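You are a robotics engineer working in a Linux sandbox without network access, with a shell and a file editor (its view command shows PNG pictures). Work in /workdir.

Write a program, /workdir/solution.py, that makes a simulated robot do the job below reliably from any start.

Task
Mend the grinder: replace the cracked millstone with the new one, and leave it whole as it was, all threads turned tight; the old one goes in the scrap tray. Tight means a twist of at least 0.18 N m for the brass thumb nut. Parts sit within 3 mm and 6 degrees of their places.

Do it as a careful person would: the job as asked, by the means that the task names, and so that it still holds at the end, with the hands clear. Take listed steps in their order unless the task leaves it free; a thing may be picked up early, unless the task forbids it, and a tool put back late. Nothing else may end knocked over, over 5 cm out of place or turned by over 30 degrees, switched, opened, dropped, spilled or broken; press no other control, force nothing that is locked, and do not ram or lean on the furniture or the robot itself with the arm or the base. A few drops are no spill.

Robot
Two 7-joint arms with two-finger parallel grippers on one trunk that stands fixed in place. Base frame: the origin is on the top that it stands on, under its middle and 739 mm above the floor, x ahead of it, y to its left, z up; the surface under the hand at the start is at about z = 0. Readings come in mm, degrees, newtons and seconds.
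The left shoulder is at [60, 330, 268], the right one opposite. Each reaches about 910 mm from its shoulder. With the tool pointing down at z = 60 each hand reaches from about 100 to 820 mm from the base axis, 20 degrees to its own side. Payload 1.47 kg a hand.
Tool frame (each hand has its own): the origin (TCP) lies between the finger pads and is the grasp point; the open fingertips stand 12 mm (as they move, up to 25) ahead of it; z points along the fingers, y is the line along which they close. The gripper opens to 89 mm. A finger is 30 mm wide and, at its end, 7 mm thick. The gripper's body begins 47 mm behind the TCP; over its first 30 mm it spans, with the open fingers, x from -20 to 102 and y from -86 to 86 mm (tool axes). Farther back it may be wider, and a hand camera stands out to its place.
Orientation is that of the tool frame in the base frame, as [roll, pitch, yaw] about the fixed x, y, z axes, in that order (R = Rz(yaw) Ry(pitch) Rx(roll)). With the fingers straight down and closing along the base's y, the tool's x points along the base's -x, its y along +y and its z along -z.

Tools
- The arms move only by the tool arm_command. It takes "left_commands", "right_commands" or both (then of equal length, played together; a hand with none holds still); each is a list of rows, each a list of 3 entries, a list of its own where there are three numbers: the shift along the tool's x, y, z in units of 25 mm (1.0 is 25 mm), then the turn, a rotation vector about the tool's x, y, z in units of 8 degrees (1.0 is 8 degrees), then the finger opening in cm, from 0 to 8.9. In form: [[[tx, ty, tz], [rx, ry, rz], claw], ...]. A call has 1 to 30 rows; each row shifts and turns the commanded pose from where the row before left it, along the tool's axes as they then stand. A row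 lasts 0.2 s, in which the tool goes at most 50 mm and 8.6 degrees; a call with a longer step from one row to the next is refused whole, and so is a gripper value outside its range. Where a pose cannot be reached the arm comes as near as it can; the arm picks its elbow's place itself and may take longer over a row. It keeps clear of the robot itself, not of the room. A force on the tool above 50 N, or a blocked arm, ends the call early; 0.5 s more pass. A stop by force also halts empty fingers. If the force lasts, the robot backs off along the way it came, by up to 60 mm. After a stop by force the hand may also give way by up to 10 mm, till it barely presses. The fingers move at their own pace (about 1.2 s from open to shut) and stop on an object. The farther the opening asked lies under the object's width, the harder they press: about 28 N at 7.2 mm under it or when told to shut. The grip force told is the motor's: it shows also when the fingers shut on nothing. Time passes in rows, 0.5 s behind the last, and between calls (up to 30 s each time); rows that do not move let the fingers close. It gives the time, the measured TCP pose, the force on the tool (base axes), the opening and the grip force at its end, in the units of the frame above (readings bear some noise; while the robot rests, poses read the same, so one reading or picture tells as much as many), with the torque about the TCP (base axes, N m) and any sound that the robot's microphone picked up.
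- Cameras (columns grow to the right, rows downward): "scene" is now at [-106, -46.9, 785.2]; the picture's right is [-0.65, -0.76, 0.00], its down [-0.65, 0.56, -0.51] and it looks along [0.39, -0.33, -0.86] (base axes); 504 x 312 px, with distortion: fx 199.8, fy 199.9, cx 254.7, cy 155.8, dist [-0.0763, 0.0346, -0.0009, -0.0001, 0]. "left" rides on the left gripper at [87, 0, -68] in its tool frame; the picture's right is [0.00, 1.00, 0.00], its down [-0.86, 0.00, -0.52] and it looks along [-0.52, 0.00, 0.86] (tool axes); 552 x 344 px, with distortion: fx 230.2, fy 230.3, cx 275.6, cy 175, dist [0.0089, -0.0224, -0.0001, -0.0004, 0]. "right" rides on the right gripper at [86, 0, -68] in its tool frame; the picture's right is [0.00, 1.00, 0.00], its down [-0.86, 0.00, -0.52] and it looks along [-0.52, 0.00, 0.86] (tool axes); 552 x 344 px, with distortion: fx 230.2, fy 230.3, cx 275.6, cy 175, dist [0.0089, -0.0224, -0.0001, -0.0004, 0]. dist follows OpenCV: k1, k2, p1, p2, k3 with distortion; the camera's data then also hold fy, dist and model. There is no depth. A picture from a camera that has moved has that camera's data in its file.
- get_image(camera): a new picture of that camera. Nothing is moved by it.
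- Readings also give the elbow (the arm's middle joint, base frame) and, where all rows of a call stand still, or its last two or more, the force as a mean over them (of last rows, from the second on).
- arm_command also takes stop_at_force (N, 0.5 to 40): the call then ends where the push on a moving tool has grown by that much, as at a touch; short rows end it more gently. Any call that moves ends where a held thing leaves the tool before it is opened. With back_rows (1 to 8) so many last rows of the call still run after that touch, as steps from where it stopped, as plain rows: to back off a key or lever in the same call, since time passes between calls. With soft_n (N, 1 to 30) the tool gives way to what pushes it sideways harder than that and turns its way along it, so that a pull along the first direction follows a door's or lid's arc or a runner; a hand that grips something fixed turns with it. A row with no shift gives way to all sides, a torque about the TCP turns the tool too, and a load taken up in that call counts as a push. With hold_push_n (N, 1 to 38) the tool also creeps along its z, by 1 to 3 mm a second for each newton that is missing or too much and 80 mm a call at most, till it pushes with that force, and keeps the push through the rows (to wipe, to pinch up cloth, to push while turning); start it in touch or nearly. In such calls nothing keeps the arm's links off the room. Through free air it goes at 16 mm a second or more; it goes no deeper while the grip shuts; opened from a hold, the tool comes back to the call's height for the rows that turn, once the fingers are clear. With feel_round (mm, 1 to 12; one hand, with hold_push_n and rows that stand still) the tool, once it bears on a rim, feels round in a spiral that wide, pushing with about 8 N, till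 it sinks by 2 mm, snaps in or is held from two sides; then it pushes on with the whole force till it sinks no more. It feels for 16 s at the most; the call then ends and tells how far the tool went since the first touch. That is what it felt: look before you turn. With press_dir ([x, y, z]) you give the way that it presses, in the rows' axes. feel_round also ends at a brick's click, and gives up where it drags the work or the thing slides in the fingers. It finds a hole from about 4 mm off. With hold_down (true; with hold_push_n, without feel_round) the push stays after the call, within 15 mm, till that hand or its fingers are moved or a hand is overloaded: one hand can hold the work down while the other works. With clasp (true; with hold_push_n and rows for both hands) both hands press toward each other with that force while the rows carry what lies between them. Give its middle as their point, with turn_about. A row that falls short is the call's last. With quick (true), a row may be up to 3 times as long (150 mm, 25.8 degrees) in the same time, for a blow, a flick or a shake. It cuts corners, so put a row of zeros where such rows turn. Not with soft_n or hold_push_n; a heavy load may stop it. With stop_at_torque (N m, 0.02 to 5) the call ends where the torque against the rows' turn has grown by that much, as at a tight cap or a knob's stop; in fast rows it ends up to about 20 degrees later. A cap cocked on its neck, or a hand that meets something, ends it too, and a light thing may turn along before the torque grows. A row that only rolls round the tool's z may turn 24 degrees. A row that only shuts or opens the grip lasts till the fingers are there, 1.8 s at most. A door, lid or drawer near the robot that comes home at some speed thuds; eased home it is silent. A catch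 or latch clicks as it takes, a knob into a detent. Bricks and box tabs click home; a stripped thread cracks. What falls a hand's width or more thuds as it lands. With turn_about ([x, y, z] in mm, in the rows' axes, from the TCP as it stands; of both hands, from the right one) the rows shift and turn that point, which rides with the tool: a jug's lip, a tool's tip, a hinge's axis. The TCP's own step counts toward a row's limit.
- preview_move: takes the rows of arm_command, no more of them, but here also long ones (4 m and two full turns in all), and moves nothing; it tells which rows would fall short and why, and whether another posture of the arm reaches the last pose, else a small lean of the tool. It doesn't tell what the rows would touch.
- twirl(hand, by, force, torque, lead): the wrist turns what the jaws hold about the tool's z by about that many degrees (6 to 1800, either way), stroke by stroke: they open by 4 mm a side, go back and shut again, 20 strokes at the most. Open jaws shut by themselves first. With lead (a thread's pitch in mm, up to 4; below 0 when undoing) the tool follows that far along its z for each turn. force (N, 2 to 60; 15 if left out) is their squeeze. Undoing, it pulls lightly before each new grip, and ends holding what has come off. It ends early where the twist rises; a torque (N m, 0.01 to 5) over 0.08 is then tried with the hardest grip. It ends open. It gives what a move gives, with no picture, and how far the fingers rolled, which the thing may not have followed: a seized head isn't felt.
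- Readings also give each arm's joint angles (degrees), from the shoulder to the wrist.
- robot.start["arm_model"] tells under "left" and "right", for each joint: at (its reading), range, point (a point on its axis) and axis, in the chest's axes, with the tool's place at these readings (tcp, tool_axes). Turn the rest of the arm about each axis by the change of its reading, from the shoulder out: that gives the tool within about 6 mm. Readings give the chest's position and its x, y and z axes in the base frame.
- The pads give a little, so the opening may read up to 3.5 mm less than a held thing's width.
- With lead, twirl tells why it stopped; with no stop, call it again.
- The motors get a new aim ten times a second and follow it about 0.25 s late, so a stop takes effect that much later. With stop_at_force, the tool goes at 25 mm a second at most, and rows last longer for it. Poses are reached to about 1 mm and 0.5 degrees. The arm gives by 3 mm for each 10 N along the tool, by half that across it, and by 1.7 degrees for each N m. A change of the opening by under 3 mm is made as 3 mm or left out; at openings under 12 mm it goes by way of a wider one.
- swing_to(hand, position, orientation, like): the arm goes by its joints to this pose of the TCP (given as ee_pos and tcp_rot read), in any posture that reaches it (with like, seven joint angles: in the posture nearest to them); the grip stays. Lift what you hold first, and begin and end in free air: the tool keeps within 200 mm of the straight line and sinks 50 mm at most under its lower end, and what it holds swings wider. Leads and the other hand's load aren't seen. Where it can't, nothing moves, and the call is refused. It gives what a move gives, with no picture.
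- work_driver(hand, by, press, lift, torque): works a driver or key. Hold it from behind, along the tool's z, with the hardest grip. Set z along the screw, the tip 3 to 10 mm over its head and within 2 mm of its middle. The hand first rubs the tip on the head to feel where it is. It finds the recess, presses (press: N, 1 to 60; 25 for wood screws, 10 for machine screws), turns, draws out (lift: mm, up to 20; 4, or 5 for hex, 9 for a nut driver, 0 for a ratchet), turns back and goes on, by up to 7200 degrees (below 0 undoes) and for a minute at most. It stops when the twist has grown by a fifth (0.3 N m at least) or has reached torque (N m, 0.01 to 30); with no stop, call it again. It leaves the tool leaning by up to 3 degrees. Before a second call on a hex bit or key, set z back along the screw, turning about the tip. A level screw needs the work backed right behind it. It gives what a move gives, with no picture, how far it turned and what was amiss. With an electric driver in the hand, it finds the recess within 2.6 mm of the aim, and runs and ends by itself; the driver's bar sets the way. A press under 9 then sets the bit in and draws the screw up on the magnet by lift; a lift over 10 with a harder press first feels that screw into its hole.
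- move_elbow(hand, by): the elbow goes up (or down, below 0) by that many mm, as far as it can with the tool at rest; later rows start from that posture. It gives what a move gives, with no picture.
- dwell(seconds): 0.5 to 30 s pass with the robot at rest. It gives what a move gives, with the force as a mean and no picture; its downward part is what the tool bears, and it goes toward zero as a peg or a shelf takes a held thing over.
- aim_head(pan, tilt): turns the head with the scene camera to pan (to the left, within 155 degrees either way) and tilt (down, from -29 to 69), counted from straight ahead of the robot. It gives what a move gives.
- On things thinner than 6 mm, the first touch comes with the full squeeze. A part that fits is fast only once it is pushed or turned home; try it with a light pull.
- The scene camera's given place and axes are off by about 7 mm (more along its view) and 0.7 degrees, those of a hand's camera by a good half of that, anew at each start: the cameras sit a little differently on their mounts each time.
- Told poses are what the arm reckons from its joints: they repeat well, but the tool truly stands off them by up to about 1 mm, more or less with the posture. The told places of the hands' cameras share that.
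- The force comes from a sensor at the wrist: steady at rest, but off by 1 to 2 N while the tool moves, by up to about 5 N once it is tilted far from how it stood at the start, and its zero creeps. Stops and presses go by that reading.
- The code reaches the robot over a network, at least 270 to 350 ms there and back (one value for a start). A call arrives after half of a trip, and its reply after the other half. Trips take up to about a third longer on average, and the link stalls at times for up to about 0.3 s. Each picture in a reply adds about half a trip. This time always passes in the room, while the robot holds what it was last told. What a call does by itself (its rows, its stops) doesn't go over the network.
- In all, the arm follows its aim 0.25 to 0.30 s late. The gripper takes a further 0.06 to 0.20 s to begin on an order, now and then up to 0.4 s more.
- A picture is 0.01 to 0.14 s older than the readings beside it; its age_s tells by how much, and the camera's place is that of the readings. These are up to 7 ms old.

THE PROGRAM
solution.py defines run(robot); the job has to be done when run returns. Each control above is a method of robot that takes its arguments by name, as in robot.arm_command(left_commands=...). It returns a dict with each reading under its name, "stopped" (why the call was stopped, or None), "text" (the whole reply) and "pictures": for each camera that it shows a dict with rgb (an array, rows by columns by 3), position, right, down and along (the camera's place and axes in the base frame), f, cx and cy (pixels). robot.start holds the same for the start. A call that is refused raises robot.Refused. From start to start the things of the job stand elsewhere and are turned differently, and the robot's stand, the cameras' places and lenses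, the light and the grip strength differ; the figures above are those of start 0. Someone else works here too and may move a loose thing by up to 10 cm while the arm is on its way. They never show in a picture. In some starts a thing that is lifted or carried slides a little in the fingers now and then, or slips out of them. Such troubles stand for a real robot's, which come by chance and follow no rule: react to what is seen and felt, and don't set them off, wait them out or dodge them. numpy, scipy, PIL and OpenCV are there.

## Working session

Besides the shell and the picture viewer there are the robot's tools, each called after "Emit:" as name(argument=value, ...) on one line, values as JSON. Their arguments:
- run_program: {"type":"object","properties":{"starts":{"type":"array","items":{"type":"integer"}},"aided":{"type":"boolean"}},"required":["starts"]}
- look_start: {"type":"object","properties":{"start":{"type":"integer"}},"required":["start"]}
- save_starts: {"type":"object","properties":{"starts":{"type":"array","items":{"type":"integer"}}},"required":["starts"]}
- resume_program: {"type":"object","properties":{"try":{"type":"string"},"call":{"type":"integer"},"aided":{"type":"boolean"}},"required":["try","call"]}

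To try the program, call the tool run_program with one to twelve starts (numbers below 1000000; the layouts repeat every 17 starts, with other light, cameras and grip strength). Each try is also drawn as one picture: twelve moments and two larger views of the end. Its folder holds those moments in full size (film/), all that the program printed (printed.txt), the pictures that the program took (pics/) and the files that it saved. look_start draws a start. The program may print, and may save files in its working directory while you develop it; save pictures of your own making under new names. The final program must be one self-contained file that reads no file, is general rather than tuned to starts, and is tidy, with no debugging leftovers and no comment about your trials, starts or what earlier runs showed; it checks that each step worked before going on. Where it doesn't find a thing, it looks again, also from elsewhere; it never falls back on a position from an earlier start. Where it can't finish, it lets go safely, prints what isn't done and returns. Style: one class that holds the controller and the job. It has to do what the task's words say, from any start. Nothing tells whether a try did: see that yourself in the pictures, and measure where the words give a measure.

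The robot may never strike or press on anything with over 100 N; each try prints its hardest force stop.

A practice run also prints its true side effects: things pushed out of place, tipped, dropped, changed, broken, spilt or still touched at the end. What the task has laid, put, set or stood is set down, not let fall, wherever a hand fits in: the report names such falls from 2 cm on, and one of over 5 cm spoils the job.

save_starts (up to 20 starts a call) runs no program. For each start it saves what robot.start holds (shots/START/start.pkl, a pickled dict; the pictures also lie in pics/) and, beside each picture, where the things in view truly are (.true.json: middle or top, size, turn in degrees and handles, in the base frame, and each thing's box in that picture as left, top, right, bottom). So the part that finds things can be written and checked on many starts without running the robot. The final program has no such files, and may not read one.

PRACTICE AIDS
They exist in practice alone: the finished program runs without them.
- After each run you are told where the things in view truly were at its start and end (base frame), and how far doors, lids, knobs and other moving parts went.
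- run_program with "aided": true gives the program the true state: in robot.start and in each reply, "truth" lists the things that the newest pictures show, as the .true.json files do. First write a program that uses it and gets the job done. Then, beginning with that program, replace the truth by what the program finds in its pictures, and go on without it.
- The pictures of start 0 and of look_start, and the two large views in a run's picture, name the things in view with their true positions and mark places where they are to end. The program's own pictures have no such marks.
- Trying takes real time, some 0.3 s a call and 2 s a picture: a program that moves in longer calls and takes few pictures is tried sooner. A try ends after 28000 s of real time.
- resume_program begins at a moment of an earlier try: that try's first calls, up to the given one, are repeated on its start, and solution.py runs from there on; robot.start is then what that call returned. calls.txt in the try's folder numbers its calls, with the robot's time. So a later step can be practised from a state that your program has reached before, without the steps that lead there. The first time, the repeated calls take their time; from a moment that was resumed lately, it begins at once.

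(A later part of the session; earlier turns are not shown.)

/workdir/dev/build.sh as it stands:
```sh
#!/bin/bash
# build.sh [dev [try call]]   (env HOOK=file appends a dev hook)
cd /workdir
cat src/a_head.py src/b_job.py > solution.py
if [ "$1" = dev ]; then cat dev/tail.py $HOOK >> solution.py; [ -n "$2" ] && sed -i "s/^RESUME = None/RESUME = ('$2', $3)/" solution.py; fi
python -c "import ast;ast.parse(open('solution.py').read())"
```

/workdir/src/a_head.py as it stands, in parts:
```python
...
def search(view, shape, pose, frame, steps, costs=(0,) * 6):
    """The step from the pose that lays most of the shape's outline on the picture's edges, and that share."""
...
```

Emit:
run_program(starts=[692,693,694,695,696,697,698,699,700,701,702,703])

```text
start 692: the program ran to its end; ended at 837 s after 333 calls; force stops 0; side effects: none; picture: runs/053_start692/film.png
truly, at the start (base frame, mm): new millstone middle [147.0, 29.0, 9.0], turned 1.0 degrees; grey runner stone middle [155.0, 170.0, 112.0], turned -90.0 degrees; stone cover middle [155.0, 170.0, 116.0], turned -90.0 degrees; grinder hopper middle [155.0, 170.0, 163.0], turned -90.0 degrees; grinder crank middle [155.0, 132.0, 219.0], turned -90.0 degrees; brass thumb nut middle [155.0, 170.0, 219.0], turned -90.0 degrees; scrap top [8.0, -147.0, 4.0], turned -108.0 degrees; grinder leaflet middle [515.0, -77.0, 133.0], turned -91.0 degrees; grinder base middle [155.0, 170.0, 109.0], turned -90.0 degrees
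truly, at the end (base frame, mm): grey runner stone middle [155.0, 170.0, 112.0], turned -62.0 degrees; stone cover middle [154.0, 171.0, 116.0], turned -73.0 degrees; grinder hopper middle [154.0, 171.0, 163.0], turned -61.0 degrees; grinder crank middle [154.0, 133.0, 219.0], turned -91.0 degrees; brass thumb nut middle [155.0, 171.0, 219.0], turned 72.0 degrees; cracked millstone middle [3.0, -147.0, 13.0], turned -50.0 degrees; scrap top [8.0, -147.0, 4.0], turned -108.0 degrees

start 693: the program ran to its end; ended at 994 s after 419 calls; force stops 0; side effects: none; picture: runs/053_start693/film.png
truly, at the start (base frame, mm): new millstone middle [267.0, -45.0, 9.0], turned -120.0 degrees; grey runner stone middle [205.0, 120.0, 112.0], turned -90.0 degrees; stone cover middle [205.0, 120.0, 116.0], turned -90.0 degrees; grinder hopper middle [205.0, 120.0, 163.0], turned -90.0 degrees; grinder crank middle [205.0, 82.0, 219.0], turned -90.0 degrees; brass thumb nut middle [205.0, 120.0, 219.0], turned -90.0 degrees; scrap top [167.0, -194.0, 4.0], turned -70.0 degrees; grinder leaflet middle [535.0, -81.0, 133.0], turned -92.0 degrees
truly, at the end (base frame, mm): grey runner stone middle [207.0, 120.0, 112.0], turned -60.0 degrees; stone cover middle [205.0, 120.0, 116.0], turned -59.0 degrees; grinder hopper middle [206.0, 119.0, 163.0], turned -58.0 degrees; grinder crank middle [205.0, 83.0, 219.0], turned -91.0 degrees; brass thumb nut middle [205.0, 120.0, 219.0], turned -103.0 degrees; cracked millstone middle [169.0, -194.0, 13.0], turned -75.0 degrees; scrap top [167.0, -194.0, 4.0], turned -70.0 degrees
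Trying again, as the cover has shifted in the fingers.
Trying again, as the nut isn't in its seat.
Trying again, as the nut wasn't between the fingers.
Trying again, as the nut's thread didn't take.
Trying again, as the nut has shifted in the fingers.

start 694: the program ran to its end; ended at 966 s after 394 calls; force stops 0; side effects: none; picture: runs/053_start694/film.png
truly, at the start (base frame, mm): new millstone middle [343.0, -182.0, 9.0], turned 113.0 degrees; stone cover middle [201.0, -124.0, 116.0], turned -45.0 degrees; grinder hopper middle [201.0, -124.0, 163.0], turned -45.0 degrees; grinder crank middle [228.0, -150.0, 219.0], turned -45.0 degrees; brass thumb nut middle [201.0, -124.0, 219.0], turned -45.0 degrees; scrap top [422.0, -416.0, 4.0], turned -21.0 degrees; grinder leaflet middle [551.0, -96.0, 133.0], turned -57.0 degrees; scrap tray middle [422.0, -416.0, 11.0], turned -21.0 degrees; grinder base middle [201.0, -124.0, 109.0], turned -45.0 degrees
truly, at the end (base frame, mm): new millstone middle [200.0, -124.0, 94.0], turned 40.0 degrees; stone cover middle [200.0, -122.0, 116.0], turned -45.0 degrees; grinder hopper middle [200.0, -122.0, 163.0], turned -40.0 degrees; grinder crank middle [228.0, -149.0, 219.0], turned -45.0 degrees; brass thumb nut middle [201.0, -123.0, 219.0], turned 43.0 degrees; cracked millstone middle [422.0, -417.0, 13.0], turned -111.0 degrees; scrap top [422.0, -416.0, 4.0], turned -21.0 degrees
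Trying again, as the cover slipped out of the fingers.
Trying again, as the new millstone isn't where it was.
Trying again, as the cover doesn't go into its seat.

start 695: the program ran to its end; ended at 862 s after 336 calls; force stops 0; side effects: none; picture: runs/053_start695/film.png
truly, at the start (base frame, mm): new millstone middle [214.0, -239.0, 9.0], turned 153.0 degrees; grey runner stone middle [166.0, -88.0, 112.0], turned -45.0 degrees; stone cover middle [166.0, -88.0, 116.0], turned -45.0 degrees; grinder hopper middle [166.0, -88.0, 163.0], turned -45.0 degrees; grinder crank middle [193.0, -115.0, 219.0], turned -45.0 degrees; brass thumb nut middle [166.0, -88.0, 219.0], turned -45.0 degrees; scrap top [392.0, -384.0, 4.0], turned -27.0 degrees; grinder base middle [166.0, -88.0, 109.0], turned -45.0 degrees; scrap tray middle [392.0, -384.0, 11.0], turned -27.0 degrees
truly, at the end (base frame, mm): new millstone middle [167.0, -88.0, 94.0], turned -141.0 degrees; stone cover middle [167.0, -87.0, 116.0], turned 154.0 degrees; grinder hopper middle [167.0, -87.0, 163.0], turned -40.0 degrees; grinder crank middle [193.0, -114.0, 219.0], turned -46.0 degrees; brass thumb nut middle [166.0, -88.0, 219.0], turned 78.0 degrees; cracked millstone middle [395.0, -385.0, 13.0], turned -141.0 degrees; scrap top [392.0, -384.0, 4.0], turned -27.0 degrees
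Trying again, as the cover slipped out of the fingers.

start 696: the program ran to its end; ended at 855 s after 346 calls; force stops 0; side effects: none; picture: runs/053_start696/film.png
truly, at the start (base frame, mm): new millstone middle [202.0, 16.0, 9.0], turned -159.0 degrees; stone cover middle [155.0, 170.0, 116.0], turned -90.0 degrees; grinder hopper middle [155.0, 170.0, 163.0], turned -90.0 degrees; grinder crank middle [155.0, 132.0, 219.0], turned -90.0 degrees; brass thumb nut middle [155.0, 170.0, 219.0], turned -90.0 degrees; scrap top [80.0, -170.0, 4.0], turned -85.0 degrees; grinder leaflet middle [500.0, -70.0, 133.0], turned -98.0 degrees
truly, at the end (base frame, mm): grey runner stone middle [156.0, 170.0, 112.0], turned -59.0 degrees; stone cover middle [155.0, 169.0, 116.0], turned -60.0 degrees; grinder hopper middle [155.0, 169.0, 163.0], turned -68.0 degrees; grinder crank middle [156.0, 132.0, 219.0], turned -90.0 degrees; brass thumb nut middle [155.0, 170.0, 219.0], turned 38.0 degrees; cracked millstone middle [79.0, -170.0, 13.0], turned -30.0 degrees; scrap top [80.0, -170.0, 4.0], turned -85.0 degrees
Trying again, as the crank isn't where it was.
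Trying again, as the left hand didn't get where it should: there is no free way.
Trying again, as the left hand didn't get where it should: there is no free way.

start 697: the program ran to its end; ended at 826 s after 327 calls; force stops 0; side effects: none; picture: runs/053_start697/film.png
truly, at the start (base frame, mm): new millstone middle [309.0, -299.0, 9.0], turned 163.0 degrees; grey runner stone middle [201.0, -194.0, 112.0], turned -45.0 degrees; stone cover middle [201.0, -194.0, 116.0], turned -45.0 degrees; grinder hopper middle [201.0, -194.0, 163.0], turned -45.0 degrees; grinder crank middle [228.0, -221.0, 219.0], turned -45.0 degrees; brass thumb nut middle [201.0, -194.0, 219.0], turned -45.0 degrees; scrap top [393.0, -468.0, 4.0], turned 135.0 degrees
truly, at the end (base frame, mm): new millstone middle [201.0, -194.0, 94.0], turned -143.0 degrees; stone cover middle [202.0, -194.0, 116.0], turned -45.0 degrees; grinder hopper middle [202.0, -193.0, 163.0], turned -41.0 degrees; grinder crank middle [228.0, -221.0, 219.0], turned -46.0 degrees; brass thumb nut middle [201.0, -195.0, 219.0], turned 72.0 degrees; cracked millstone middle [392.0, -467.0, 13.0], turned -109.0 degrees; scrap top [393.0, -468.0, 4.0], turned 135.0 degrees

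start 698: the program ran to its end; ended at 862 s after 363 calls; force stops 0; side effects: none; picture: runs/053_start698/film.png
truly, at the start (base frame, mm): new millstone middle [279.0, -9.0, 9.0], turned -13.0 degrees; grey runner stone middle [205.0, 120.0, 112.0], turned -90.0 degrees; stone cover middle [205.0, 120.0, 116.0], turned -90.0 degrees; grinder hopper middle [205.0, 120.0, 163.0], turned -90.0 degrees; grinder crank middle [205.0, 82.0, 219.0], turned -90.0 degrees; brass thumb nut middle [205.0, 120.0, 219.0], turned -90.0 degrees; scrap top [186.0, -175.0, 4.0], turned -106.0 degrees; grinder leaflet middle [545.0, -140.0, 133.0], turned -102.0 degrees
truly, at the end (base frame, mm): grey runner stone middle [206.0, 121.0, 112.0], turned -49.0 degrees; stone cover middle [207.0, 121.0, 116.0], turned -40.0 degrees; grinder hopper middle [207.0, 121.0, 163.0], turned -77.0 degrees; grinder crank middle [206.0, 83.0, 219.0], turned -90.0 degrees; brass thumb nut middle [206.0, 120.0, 219.0], turned 89.0 degrees; cracked millstone middle [187.0, -176.0, 13.0], turned -119.0 degrees; scrap top [186.0, -175.0, 4.0], turned -106.0 degrees
Trying again, as the hopper doesn't go into its seat.
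Trying again, as the nut isn't where it was.

start 699: the program ran to its end; ended at 822 s after 328 calls; force stops 0; side effects: none; picture: runs/053_start699/film.png
truly, at the start (base frame, mm): new millstone middle [276.0, -345.0, 9.0], turned -131.0 degrees; grey runner stone middle [166.0, -159.0, 112.0], turned -45.0 degrees; stone cover middle [166.0, -159.0, 116.0], turned -45.0 degrees; grinder hopper middle [166.0, -159.0, 163.0], turned -45.0 degrees; grinder crank middle [193.0, -186.0, 219.0], turned -45.0 degrees; brass thumb nut middle [166.0, -159.0, 219.0], turned -45.0 degrees; scrap top [357.0, -482.0, 4.0], turned -43.0 degrees; scrap tray middle [357.0, -482.0, 11.0], turned -43.0 degrees; grinder base middle [166.0, -159.0, 109.0], turned -45.0 degrees; grinder leaflet middle [591.0, -289.0, 133.0], turned -41.0 degrees
truly, at the end (base frame, mm): new millstone middle [167.0, -159.0, 94.0], turned -73.0 degrees; stone cover middle [167.0, -158.0, 116.0], turned -44.0 degrees; grinder hopper middle [167.0, -158.0, 163.0], turned -52.0 degrees; grinder crank middle [193.0, -185.0, 219.0], turned -45.0 degrees; brass thumb nut middle [166.0, -159.0, 219.0], turned 66.0 degrees; cracked millstone middle [357.0, -481.0, 13.0], turned -134.0 degrees; scrap top [357.0, -482.0, 4.0], turned -43.0 degrees
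Trying again, as the crank isn't where it was.

start 700: the program ran to its end; ended at 860 s after 337 calls; force stops 0; side effects: none; picture: runs/053_start700/film.png
truly, at the start (base frame, mm): new millstone middle [375.0, -282.0, 9.0], turned -149.0 degrees; grey runner stone middle [201.0, -194.0, 112.0], turned -45.0 degrees; stone cover middle [201.0, -194.0, 116.0], turned -45.0 degrees; grinder hopper middle [201.0, -194.0, 163.0], turned -45.0 degrees; grinder crank middle [228.0, -221.0, 219.0], turned -45.0 degrees; brass thumb nut middle [201.0, -194.0, 219.0], turned -45.0 degrees; scrap top [254.0, -442.0, 4.0], turned 174.0 degrees; grinder leaflet middle [525.0, -161.0, 133.0], turned -44.0 degrees; grinder base middle [201.0, -194.0, 109.0], turned -45.0 degrees
truly, at the end (base frame, mm): new millstone middle [203.0, -195.0, 94.0], turned -56.0 degrees; stone cover middle [203.0, -195.0, 116.0], turned -50.0 degrees; grinder hopper middle [203.0, -195.0, 163.0], turned -49.0 degrees; grinder crank middle [229.0, -221.0, 219.0], turned -45.0 degrees; brass thumb nut middle [202.0, -195.0, 219.0], turned -8.0 degrees; cracked millstone middle [257.0, -442.0, 13.0], turned -89.0 degrees; scrap top [254.0, -442.0, 4.0], turned 174.0 degrees
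Trying again, as the runner stone isn't where it was.

start 701: the program ran to its end; ended at 832 s after 337 calls; force stops 0; side effects: none; picture: runs/053_start701/film.png
truly, at the start (base frame, mm): new millstone middle [424.0, -214.0, 9.0], turned 140.0 degrees; stone cover middle [201.0, -124.0, 116.0], turned -45.0 degrees; grinder hopper middle [201.0, -124.0, 163.0], turned -45.0 degrees; grinder crank middle [228.0, -150.0, 219.0], turned -45.0 degrees; brass thumb nut middle [201.0, -124.0, 219.0], turned -45.0 degrees; scrap top [302.0, -368.0, 4.0], turned -38.0 degrees; grinder leaflet middle [623.0, -106.0, 133.0], turned -51.0 degrees; grinder base middle [201.0, -124.0, 109.0], turned -45.0 degrees
truly, at the end (base frame, mm): new millstone middle [200.0, -122.0, 94.0], turned 86.0 degrees; stone cover middle [202.0, -122.0, 116.0], turned 1.0 degrees; grinder hopper middle [201.0, -121.0, 163.0], turned -47.0 degrees; grinder crank middle [228.0, -149.0, 219.0], turned -45.0 degrees; brass thumb nut middle [201.0, -123.0, 219.0], turned 48.0 degrees; cracked millstone middle [301.0, -367.0, 13.0], turned -114.0 degrees; scrap top [302.0, -368.0, 4.0], turned -38.0 degrees
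Trying again, as the cover slipped out of the fingers.

start 702: the program ran to its end; ended at 824 s after 341 calls; force stops 0; side effects: none; picture: runs/053_start702/film.png
truly, at the start (base frame, mm): new millstone middle [128.0, -238.0, 9.0], turned -30.0 degrees; stone cover middle [202.0, -124.0, 116.0], turned -45.0 degrees; grinder hopper middle [202.0, -124.0, 163.0], turned -45.0 degrees; grinder crank middle [228.0, -150.0, 219.0], turned -45.0 degrees; brass thumb nut middle [202.0, -124.0, 219.0], turned -45.0 degrees; scrap top [407.0, -431.0, 4.0], turned -53.0 degrees; grinder leaflet middle [631.0, -30.0, 133.0], turned -39.0 degrees; grinder base middle [202.0, -124.0, 109.0], turned -45.0 degrees
truly, at the end (base frame, mm): new millstone middle [202.0, -122.0, 94.0], turned 76.0 degrees; stone cover middle [202.0, -123.0, 116.0], turned -35.0 degrees; grinder hopper middle [202.0, -123.0, 163.0], turned -43.0 degrees; grinder crank middle [228.0, -150.0, 219.0], turned -45.0 degrees; brass thumb nut middle [201.0, -123.0, 219.0], turned 87.0 degrees; cracked millstone middle [405.0, -431.0, 13.0], turned -121.0 degrees; scrap top [407.0, -431.0, 4.0], turned -53.0 degrees
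Trying again, as the nut slipped out of the fingers.

start 703: the program ran to its end; ended at 860 s after 335 calls; force stops 0; side effects: none; picture: runs/053_start703/film.png
truly, at the start (base frame, mm): new millstone middle [275.0, -281.0, 9.0], turned -27.0 degrees; grey runner stone middle [255.0, -130.0, 112.0], turned -90.0 degrees; stone cover middle [255.0, -130.0, 116.0], turned -90.0 degrees; grinder hopper middle [255.0, -130.0, 163.0], turned -90.0 degrees; grinder crank middle [255.0, -168.0, 219.0], turned -90.0 degrees; brass thumb nut middle [255.0, -130.0, 219.0], turned -90.0 degrees; scrap top [257.0, -450.0, 4.0], turned -89.0 degrees; grinder leaflet middle [525.0, -423.0, 133.0], turned -87.0 degrees; grinder base middle [255.0, -130.0, 109.0], turned -90.0 degrees; scrap tray middle [257.0, -450.0, 11.0], turned -89.0 degrees
truly, at the end (base frame, mm): new millstone middle [256.0, -132.0, 94.0], turned -41.0 degrees; stone cover middle [257.0, -132.0, 116.0], turned -179.0 degrees; grinder hopper middle [257.0, -132.0, 163.0], turned -142.0 degrees; grinder crank middle [255.0, -169.0, 219.0], turned -91.0 degrees; brass thumb nut middle [256.0, -131.0, 219.0], turned -94.0 degrees; cracked millstone middle [256.0, -448.0, 13.0], turned 175.0 degrees; scrap top [257.0, -450.0, 4.0], turned -89.0 degrees
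Trying again, as the right hand touched something on its way down.
Trying again, as the new millstone isn't where it was.
```

```bash
cd /workdir && export OMP_NUM_THREADS=1 OPENBLAS_NUM_THREADS=1; python dev/stones.py 053; cp view/b.png view/stones053.png; cat > dev/z49.py <<'E'
# montage of an unaided run's hand pictures from one number on, cropped round the fingers
import sys,glob,cv2,numpy as np
run,a,b=sys.argv[1],int(sys.argv[2]),int(sys.argv[3]); T=[]
for f in sorted(glob.glob(f'/workdir/runs/{run}/pics/*_[lr]*.png'),key=lambda f:int(f.split('/')[-1].split('_')[0])):
    n=int(f.split('/')[-1].split('_')[0])
    if a<=n<=b:
        im=cv2.imread(f)[90:300,166:386][::-1,::-1].copy(); im=(255*(im/255)**0.7).astype(np.uint8); cv2.putText(im,str(n),(2,14),0,0.5,(0,255,255),1); T.append(im)
while len(T)%6: T.append(T[0]*0)
cv2.imwrite('/workdir/view/b.png',np.vstack([np.hstack(T[i:i+6]) for i in range(0,len(T),6)]))
E
ls runs/053_start693/pics/*.png | sed 's/.*\///; s/_.*//' | tr '\n' ' '; python dev/z49.py 053_start693 340 600
```

```text
000 000 000 004 005 006 010 011 012 014 017 113 120 123 130 136 139 141 147 153 155 157 164 170 172 175 181 186 188 191 197 203 205 208 212 218 221 223 229 235 238 240 245 249 254 256 259 263 265 269 273 275 279 281 288 291 293 298 302 305 307 311 318 320 323 324 327 342 345 347 349 353 359 361 363 367 375 377 382 384 386 391 398 400 470 
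```

View /workdir/view/stones053.png

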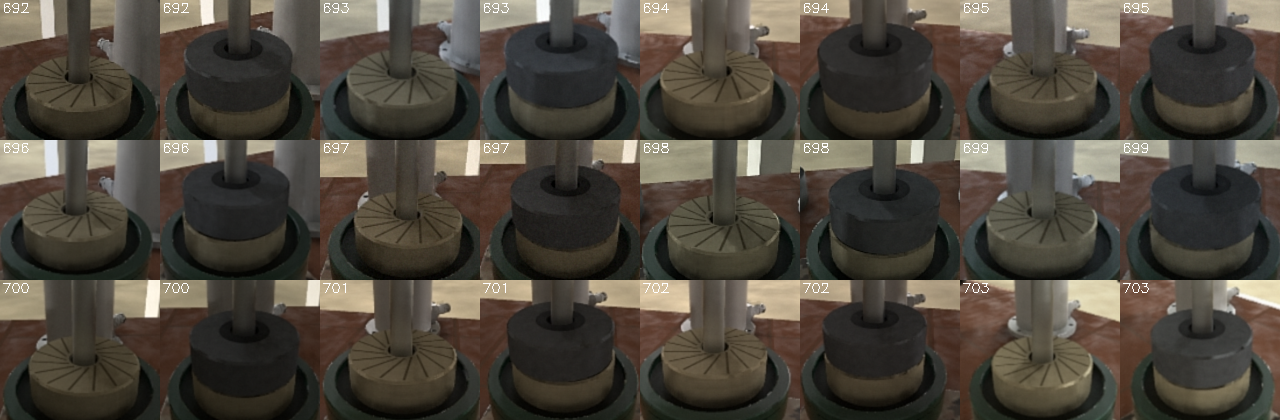

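View /workdir/view/b.png

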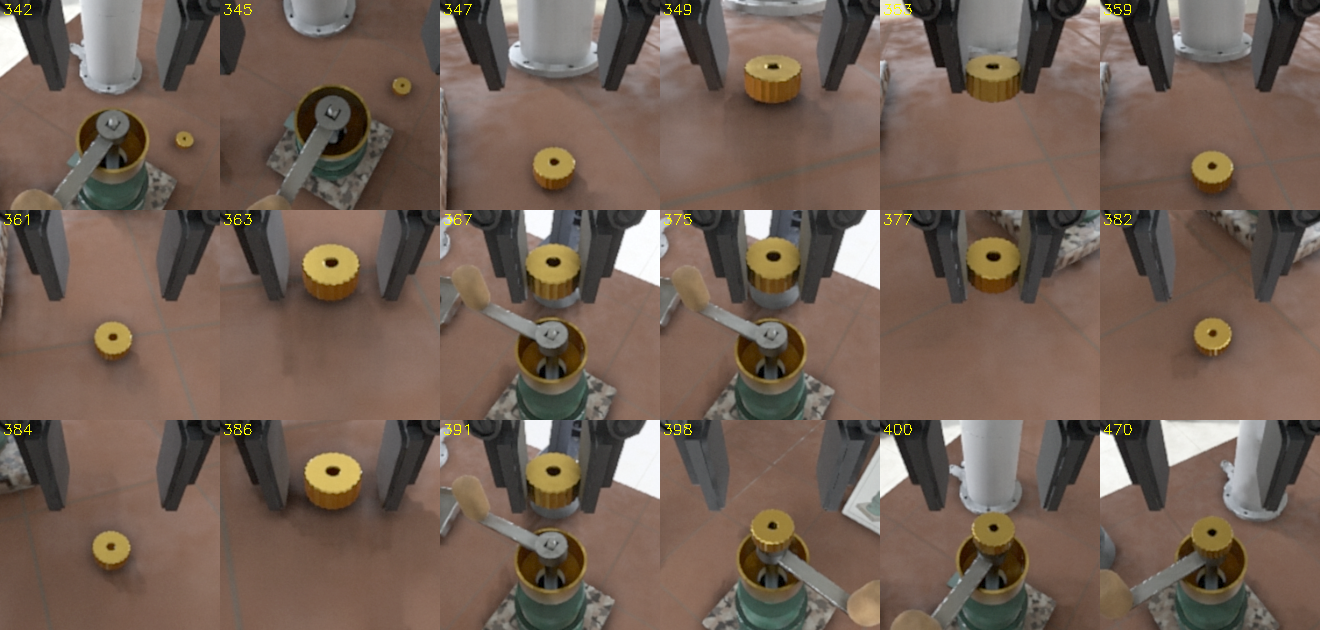

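```bash
cd /workdir && export OMP_NUM_THREADS=1 OPENBLAS_NUM_THREADS=1; python - <<'E'
import glob,cv2,numpy as np
T=[]
for n in (311,318,320,323,324,327):
    f=glob.glob(f'/workdir/runs/053_start693/pics/{n:03d}_*.png')[0]; im=cv2.resize(cv2.imread(f)[110:270,206:346][::-1,::-1],None,fx=3,fy=3,interpolation=cv2.INTER_CUBIC); im=(255*(im/255)**0.7).astype(np.uint8); cv2.putText(im,str(n),(2,14),0,0.5,(0,255,255),1); T.append(im)
cv2.imwrite('/workdir/view/b.png',np.vstack([np.hstack(T[:3]),np.hstack(T[3:])]))
E
sed -n 268,305p runs/053_start693/calls.txt | tr '\n' ';'
```

```text
268 666.3 s arm_command;269 667.8 s arm_command;270 669.2 s arm_command;271 671.8 s arm_command;272 672.1 s get_image;273 676.6 s arm_command;274 676.9 s get_image;275 678.5 s arm_command;276 679.9 s arm_command;277 680.2 s get_image;278 681.1 s get_image;279 682.7 s arm_command;280 684.1 s arm_command;281 684.4 s get_image;282 688.0 s arm_command;283 689.8 s arm_command;284 690.8 s arm_command;285 692.5 s arm_command;286 695.4 s arm_command;287 696.8 s arm_command;288 699.5 s arm_command;289 700.6 s arm_command;290 702.2 s arm_command;291 703.9 s arm_command;292 705.0 s arm_command;293 707.0 s arm_command;294 710.9 s arm_command;295 711.2 s get_image;296 712.8 s arm_command;297 714.9 s arm_command;298 715.2 s get_image;299 720.4 s arm_command;300 720.8 s get_image;301 725.0 s arm_command;302 725.3 s get_image;303 727.1 s arm_command;304 730.8 s arm_command;305 732.9 s arm_command;
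```

View /workdir/view/b.png

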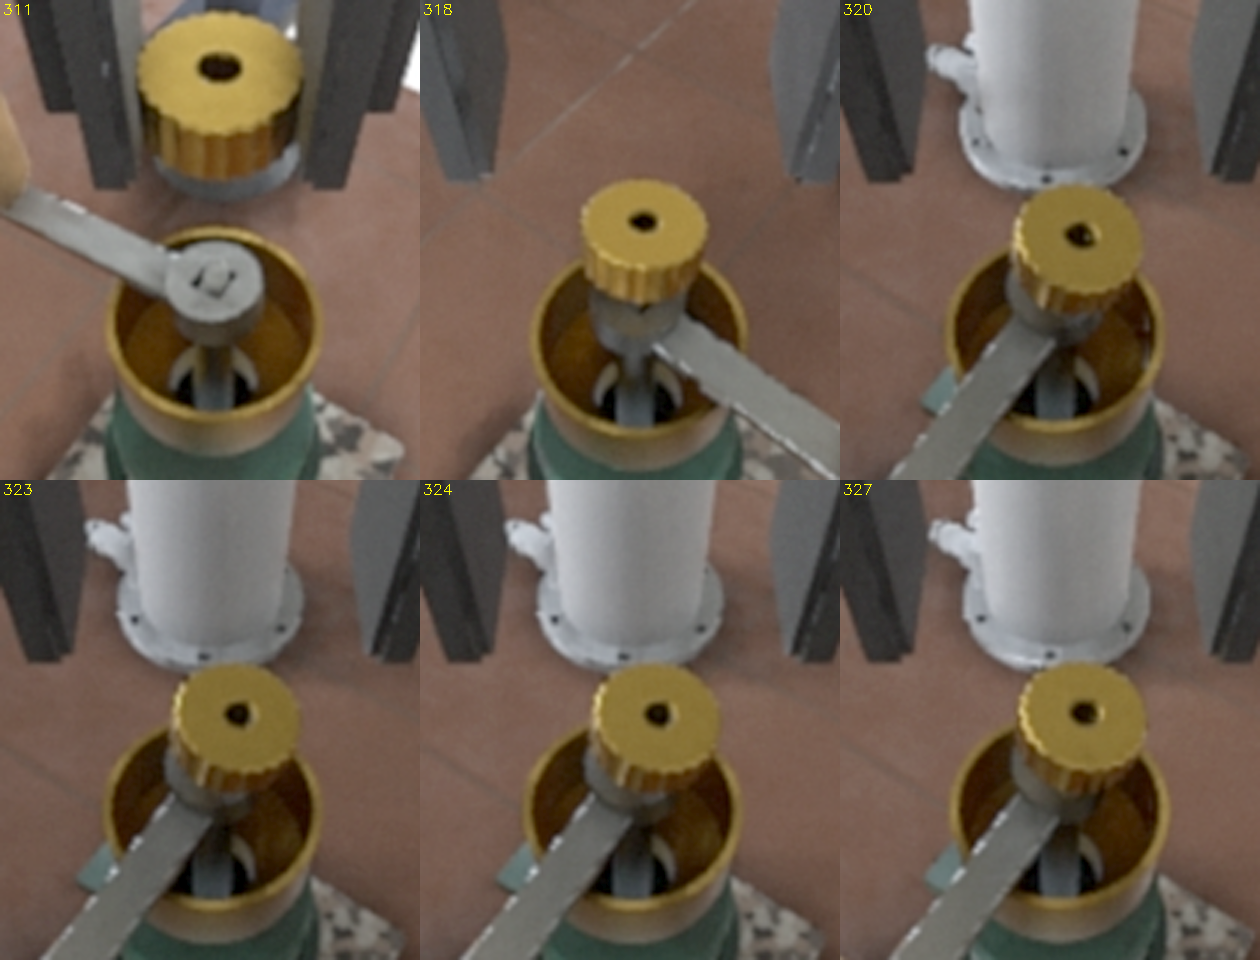

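```bash
cd /workdir && sed -n 260,272p runs/053_start693/calls.txt | tr '\n' ';'; echo; for d in runs/052_* runs/039_*; do grep -A1 "hold_push_n=3" $d/log.txt | grep -o "F \[.*\] Tz\|STOP row [0-9]*" | tr '\n' ' '; echo; done | sed 's/Tz//g' | head -30
```

```text
260 644.2 s get_image;261 648.4 s arm_command;262 648.8 s get_image;263 650.7 s arm_command;264 654.4 s arm_command;265 658.3 s arm_command;266 658.6 s get_image;267 663.7 s arm_command;268 666.3 s arm_command;269 667.8 s arm_command;270 669.2 s arm_command;271 671.8 s arm_command;272 672.1 s get_image;
F [-0.4 -1.3  3.2]  F [-0.1 -0.4 -0.3]  
F [ 1.3 -3.5  3.4]  F [ 0.2 -0.3  0.1]  
F [ 0.4 -0.8  2.3]  F [ 0.5  0.  -0.4]  
F [-5.9 -1.5  1.8]  F [-5.2 -2.   1.2]  
F [ 0.4 -5.2  2.4]  F [ 3.2 -2.2  0.6]  
F [4.2 2.  0.4]  F [ 0.5 -0.5  0.2]  
F [ 2.3 -3.4  0.4]  F [0.3 0.  0. ]  
F [ 0.8 -0.3  1.5]  F [ 0.3 -0.7  0.7]  
F [ 2.2 -2.1  1.3]  F [ 0.  -0.4  0.8]  
F [-0.2 -2.1  3.3]  F [-0.7 -0.3  0.4]  
F [-3.  -4.8  3.5]  F [-0.5 -0.3  0.7]  
F [ 2.  -3.8  2.2]  F [0.6 0.1 0.2]  
F [ 0.  -5.3  3.9]  F [0.1 0.3 0.1]  
F [ 0.6 -3.9  1.9]  F [ 0.4 -0.2  0.8]  
F [ 1.8 -3.7  2.8]  F [0.9 0.1 0.2]  
F [-4.8  1.1  3.6]  F [-0.5 -0.1  0.3]  
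F [-4.9 -1.8  3.2]  F [-4.  -3.1  0.8]  
F [ 0.8  0.1 -0.1]  F [ 0.5  0.1 -1.1]  F [-1.7 -0.9  4. ]  F [ 0.4 -0.2 -1.1]  F [ 2.8 -2.8  2.4]  F [ 0.5 -0.2 -0.1]  
F [-0.8  2.3  4.3]  F [ 0.2 -0.5  0.5]  
F [-3.7 -3.9  2.2]  F [-0.6 -0.7  0.4]  
F [ 6.  -8.2  2.9]  F [ 1.2 -4.8  0.9]  
F [ 6.1 -0.5  1.5]  F [ 3.4 -0.6 -0.2]  
```

```bash
cd /workdir && cat > solution.py <<'E'
def run(robot):
    def show(tag, r):
        print(tag, r["left_ee_pos"], "F", r["left_ft_force"], r["stopped"])
    show("after roll", robot.start)
    for k in range(2):
        show(f"pull {k}", robot.arm_command(left_commands=[[[0, 0, -0.6 / 25], [0, 0, 0], 0]] * 10, stop_at_force=4))
E
```

```text
(no output)
```

Emit:
resume_program(try="053_start693", call=268)

```text
start 693: the program ran to its end; ended at 671 s after 2 calls; force stops 0; side effects: pm nut is still touched; picture: runs/054_start693/film.png
truly, at the start (base frame, mm): new millstone middle [267.0, -45.0, 9.0], turned -120.0 degrees; grey runner stone middle [205.0, 120.0, 112.0], turned -90.0 degrees; stone cover middle [205.0, 120.0, 116.0], turned -90.0 degrees; grinder hopper middle [205.0, 120.0, 163.0], turned -90.0 degrees; grinder crank middle [205.0, 82.0, 219.0], turned -90.0 degrees; brass thumb nut middle [205.0, 120.0, 219.0], turned -90.0 degrees; scrap top [167.0, -194.0, 4.0], turned -70.0 degrees; grinder leaflet middle [535.0, -81.0, 133.0], turned -92.0 degrees
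truly, at the end (base frame, mm): new millstone middle [207.0, 120.0, 94.0], turned -81.0 degrees; grey runner stone middle [207.0, 120.0, 112.0], turned -60.0 degrees; stone cover middle [205.0, 119.0, 116.0], turned -59.0 degrees; grinder hopper middle [206.0, 119.0, 163.0], turned -58.0 degrees; grinder crank middle [205.0, 81.0, 216.0], turned -90.0 degrees; brass thumb nut middle [209.0, 122.0, 232.0], turned -121.0 degrees; cracked millstone middle [169.0, -194.0, 13.0], turned -75.0 degrees; scrap top [167.0, -194.0, 4.0], turned -70.0 degrees; grinder base middle [205.0, 120.0, 109.0], turned -90.0 degrees; scrap tray middle [167.0, -194.0, 11.0], turned -70.0 degrees; grinder leaflet middle [535.0, -81.0, 133.0], turned -92.0 degrees
after roll [205.0, 119.1, 246.1] F [-4.1, -2.0, 3.3] None
pull 0 [205.2, 119.8, 246.3] F [-0.8, 0.1, 0.8] stopped in row 3 (left hand): the force on the tool changed by as much as was asked; the commanded pose now lies on the row's line, as far along as the tool got
pull 1 [206.7, 120.0, 251.8] F [-0.5, 0.1, -0.7] None
```

```bash
cd /workdir && dev/build.sh && md5sum solution.py
```

```text
b5a4d505c501ee02b170c44af13d6117  solution.py
```

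```bash
cd /workdir && export OMP_NUM_THREADS=1 OPENBLAS_NUM_THREADS=1; for d in runs/052_* runs/039_* runs/038_*; do python - $d <<'E'
import sys,re
L=open(sys.argv[1]+'/log.txt').read().split('\n'); out=[]
for i,l in enumerate(L):
    if '> feel_in nut' in l:
        B=L[max(0,i-22):i]; g=lambda k:[re.search(r'ERR \[(.*?)\]',x).group(1).split() for x in B if k in x and 'ERR' in x][-1:]
        f=lambda v:','.join(v[0]) if v else '-'
        off=[re.search(r'off \[(.*?)\]',x).group(1).split() for x in B if 'locate_load' in x]
        st=[re.search(r'\[(.*?)\]',x).group(1).split()[2] for x in L[i+1:i+2]]
        out.append(f"pick {f(g('= locate nut'))} load {f(g('locate_load'))} base {f(g('locate_base'))} top {f(g('locate_top crank'))} off {f(off[-1:])} z {st[0]}")
print(sys.argv[1][-3:],' || '.join(out))
E
done
```

```text
510 pick 0.3,0.5,-0. load -0.5,-0.5,-0.3 base -0.2,0.8,1.3 top 1.2,0.6,0.4 off 0.1,-0.,26.4 z 243.5
514 pick -0.2,-0.2,-0. load -0.3,0.1,-0. base 0.5,0.4,0.8 top 1.,0.3,-0.1 off -0.6,-0.1,26.7 z 243.9
517 pick -0.3,-0.,-0. load -1.1,0.1,-0.4 base -0.4,0.1,1.1 top 1.2,0.5,0.1 off -0.1,-0.1,26.6 z 243.8
522 pick 0.9,-0.2,0. load -0.2,-1.1,0.1 base 0.7,-1.6,0.8 top 1.5,-0.8,-0.2 off -0.6,-0.,27.2 z 244.4
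524 pick 0.5,0.8,0. load 0.5,0.3,0.6 base -0.3,0.6,0.9 top 0.2,0.3,-0. off -0.1,-0.1,26.8 z 244.5
681 pick -0.6,-0.9,0. load -2.2,0.6,-0. base -0.8,-0.,1.2 top 0.1,0.3,0.2 off -0.2,-0.1,27.4 z 245.1
682 pick 0.2,-0.7,0. load -0.4,-0.3,0.4 base -0.9,0.4,0.9 top 1.1,0.6,-0. off -1.5,-0.,26. z 243.6
683 pick 0.5,0.2,0. load 1.4,-0.7,0. base 1.4,0.1,1. top 1.5,0.6,0. off 1.,-0.,25.7 z 244.4
684 pick 1.,1.,0. load 1.4,-0.2,-0.6 base 0.2,-0.2,0.7 top 1.5,0.6,-0.2 off 0.6,-0.,27.3 z 244.6
690 pick 0.4,-0.1,0. load 1.3,0.5,0.1 base 0.4,0.8,1.1 top 1.3,1.,0. off 1.3,0.1,27. z 244.3
327 pick 1.4,-0.3,0. load -0.8,0.3,0.1 base -0.7,-0.7,1.1 top 0.5,-0.9,0.2 off -0.4,-0.,26.9 z 243.8
329 pick 0.3,0.8,0. load -0.1,0.1,0.1 base 1.1,1.2,1.4 top 1.3,-0.2,0.4 off -0.3,-0.1,26.1 z 244.5
330 pick 0.2,-1.5,0. load 1.7,0.,1.5 base 3.7,0.3,0.9 top 2.,0.1,-0.2 off 2.4,-0.2,26.8 z 246.7
331 pick -0.7,-1.1,-0. load -3.3,-0.1,-0.3 base -2.4,2.3,0.9 top -2.2,0.5,-0. off -1.2,-0.2,26.9 z 243.5
333 pick 1.3,-1.7,0. load -0.1,-0.8,-0.5 base 1.,-1.2,0.8 top 0.7,-0.1,-0.3 off 0.5,-0.1,27.2 z 244.3
334 pick 0.3,-0.6,0. load -0.4,-1.7,0.3 base 1.1,-1.4,0.8 top 0.8,-1.1,-0.1 off -0.9,-0.,27. z 242.5
335 pick -0.9,-2.2,0. load -1.7,1.3,-0.8 base -1.1,0.7,1. top -0.6,1.3,-0. off 0.2,-0.2,26.4 z 242.2
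346 pick 0.8,-0.9,0. load 0.7,-0.2,-0.8 base -1.2,-0.5,0.9 top -0.4,-0.4,-0. off 1.,-0.,27.5 z 245.3 || pick 1.,-0.2,-0. load 1.,-0.,-0.5 base -1.6,-1.,0.9 top -1.1,-1.,-0. off 0.2,0.,27.6 z 245.5 || pick - load 0.8,-0.2,-0.4 base -1.5,-0.6,1.2 top -0.7,-0.7,0.3 off 0.1,-0.,27.6 z 244.5
347 pick -0.5,0.1,0. load -0.8,0.6,-0.2 base 0.6,1.1,0.6 top 1.3,1.1,-0.4 off -0.8,-0.2,26.6 z 244.2
348 pick -0.7,1.3,0. load -0.1,1.7,-0.6 base -0.3,3.1,0.9 top 0.2,1.1,-0. off -1.6,-0.,26.9 z 243.3
350 pick 0.,-0.5,0. load -0.7,0.2,-0.1 base -0.2,0.1,1.1 top 1.,0.8,0.2 off -1.,0.1,26.8 z 243.8
351 pick -1.5,-0.4,0. load -0.7,-0.4,-0.1 base -0.4,2.,1. top -0.2,1.3,-0.1 off 1.6,-0.1,26.6 z 243.3
306 pick 0.1,1.,-0. load 1.4,0.7,0.2 base 0.5,1.6,0.3 top 1.6,1.4,-0.7 off 1.,0.,26.6 z 245.7
307 pick -0.4,0.1,0. load -0.7,0.1,0.3 base -1.3,0.6,0.6 top -0.4,1.,-0.3 off -0.7,-0.2,26.8 z 243.1
308 pick 0.5,0.3,-0. load 0.,0.5,0.6 base -0.6,0.1,0.7 top 0.9,0.8,-0.3 off -1.1,-0.1,26.8 z 244.4
309 pick 0.6,-0.8,0. load 0.3,-0.4,-0.9 base 0.4,-1.4,1.1 top 0.9,-0.7,0.1 off -0.9,-0.,26.9 z 244.5
310 pick 0.4,-0.9,0. load -1.,0.7,-0.3 base -1.2,0.6,0.6 top 0.1,1.,-0.4 off 0.1,0.1,27.3 z 244.6
311 pick 0.5,-0.8,-0. load -0.5,0.5,-0.1 base -1.,0.6,0.6 top 0.4,0.8,-0.3 off -0.3,0.1,26.9 z 244.2
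315 pick 0.8,0.2,-0. load -0.3,0.3,-0.6 base 1.4,1.4,0.7 top 2.2,2.,-0.3 off -2.1,-0.,27.1 z 244.5
318 pick -2.2,1.,0. load -0.,1.7,-0.4 base 1.4,-0.1,1.4 top 2.2,1.3,0.5 off -1.6,0.,26.1 z 243. || pick - load -0.6,1.3,-0.3 base 1.6,-0.,1.3 top 1.5,1.1,0.4 off -1.6,0.1,26.2 z 242.
319 pick -0.7,-1.1,0. load -1.5,0.4,-0.1 base 3.1,1.4,1.2 top 1.5,1.8,0.2 off -1.1,0.1,27.5 z 245.3 || pick - load -1.7,0.3,-0.2 base 3.,1.1,1.1 top 2.,1.6,0.1 off -1.2,0.,27.5 z 244.4
320 pick 0.3,0.8,0. load 1.3,0.9,0. base -0.9,0.2,0.5 top 0.8,-0.2,-0.4 off -0.2,-0.2,26.9 z 244.1
321 pick 1.2,-0.3,0. load 0.4,-0.4,-0.2 base -0.1,0.2,1. top 0.2,0.,-0. off -0.2,-0.3,27. z 244.3
322 pick -0.3,1.1,0. load -0.9,1.4,0.5 base 1.7,2.4,1.4 top 0.8,2.2,0.4 off 0.,-0.,26.6 z 244.6
```

```bash
cd /workdir && md5sum solution.py && grep -n "thread_holds\|thread_misses\|NUT_SHIFTS" src/*.py && wc -l src/*.py
```

```text
b5a4d505c501ee02b170c44af13d6117  solution.py
src/a_head.py:84:NUT_SHIFTS = ((0, 0, 0), (-2, 0, 0), (2, 0, 0), (0, 0, 0), (0, 2, 0), (0, -2, 0))
src/b_job.py:31:        self.thread_misses = 0
src/b_job.py:808:    def thread_holds(self):
src/b_job.py:823:            if not self.thread_holds():
src/b_job.py:880:            origin = np.r_[hub[:2], origin[2]] + turn(yaw * UP) @ NUT_SHIFTS[self.thread_misses % len(NUT_SHIFTS)]
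src/b_job.py:926:            if not self.thread_holds():
src/b_job.py:927:                self.thread_misses += 1
  685 src/a_head.py
 1071 src/b_job.py
 1756 total
```

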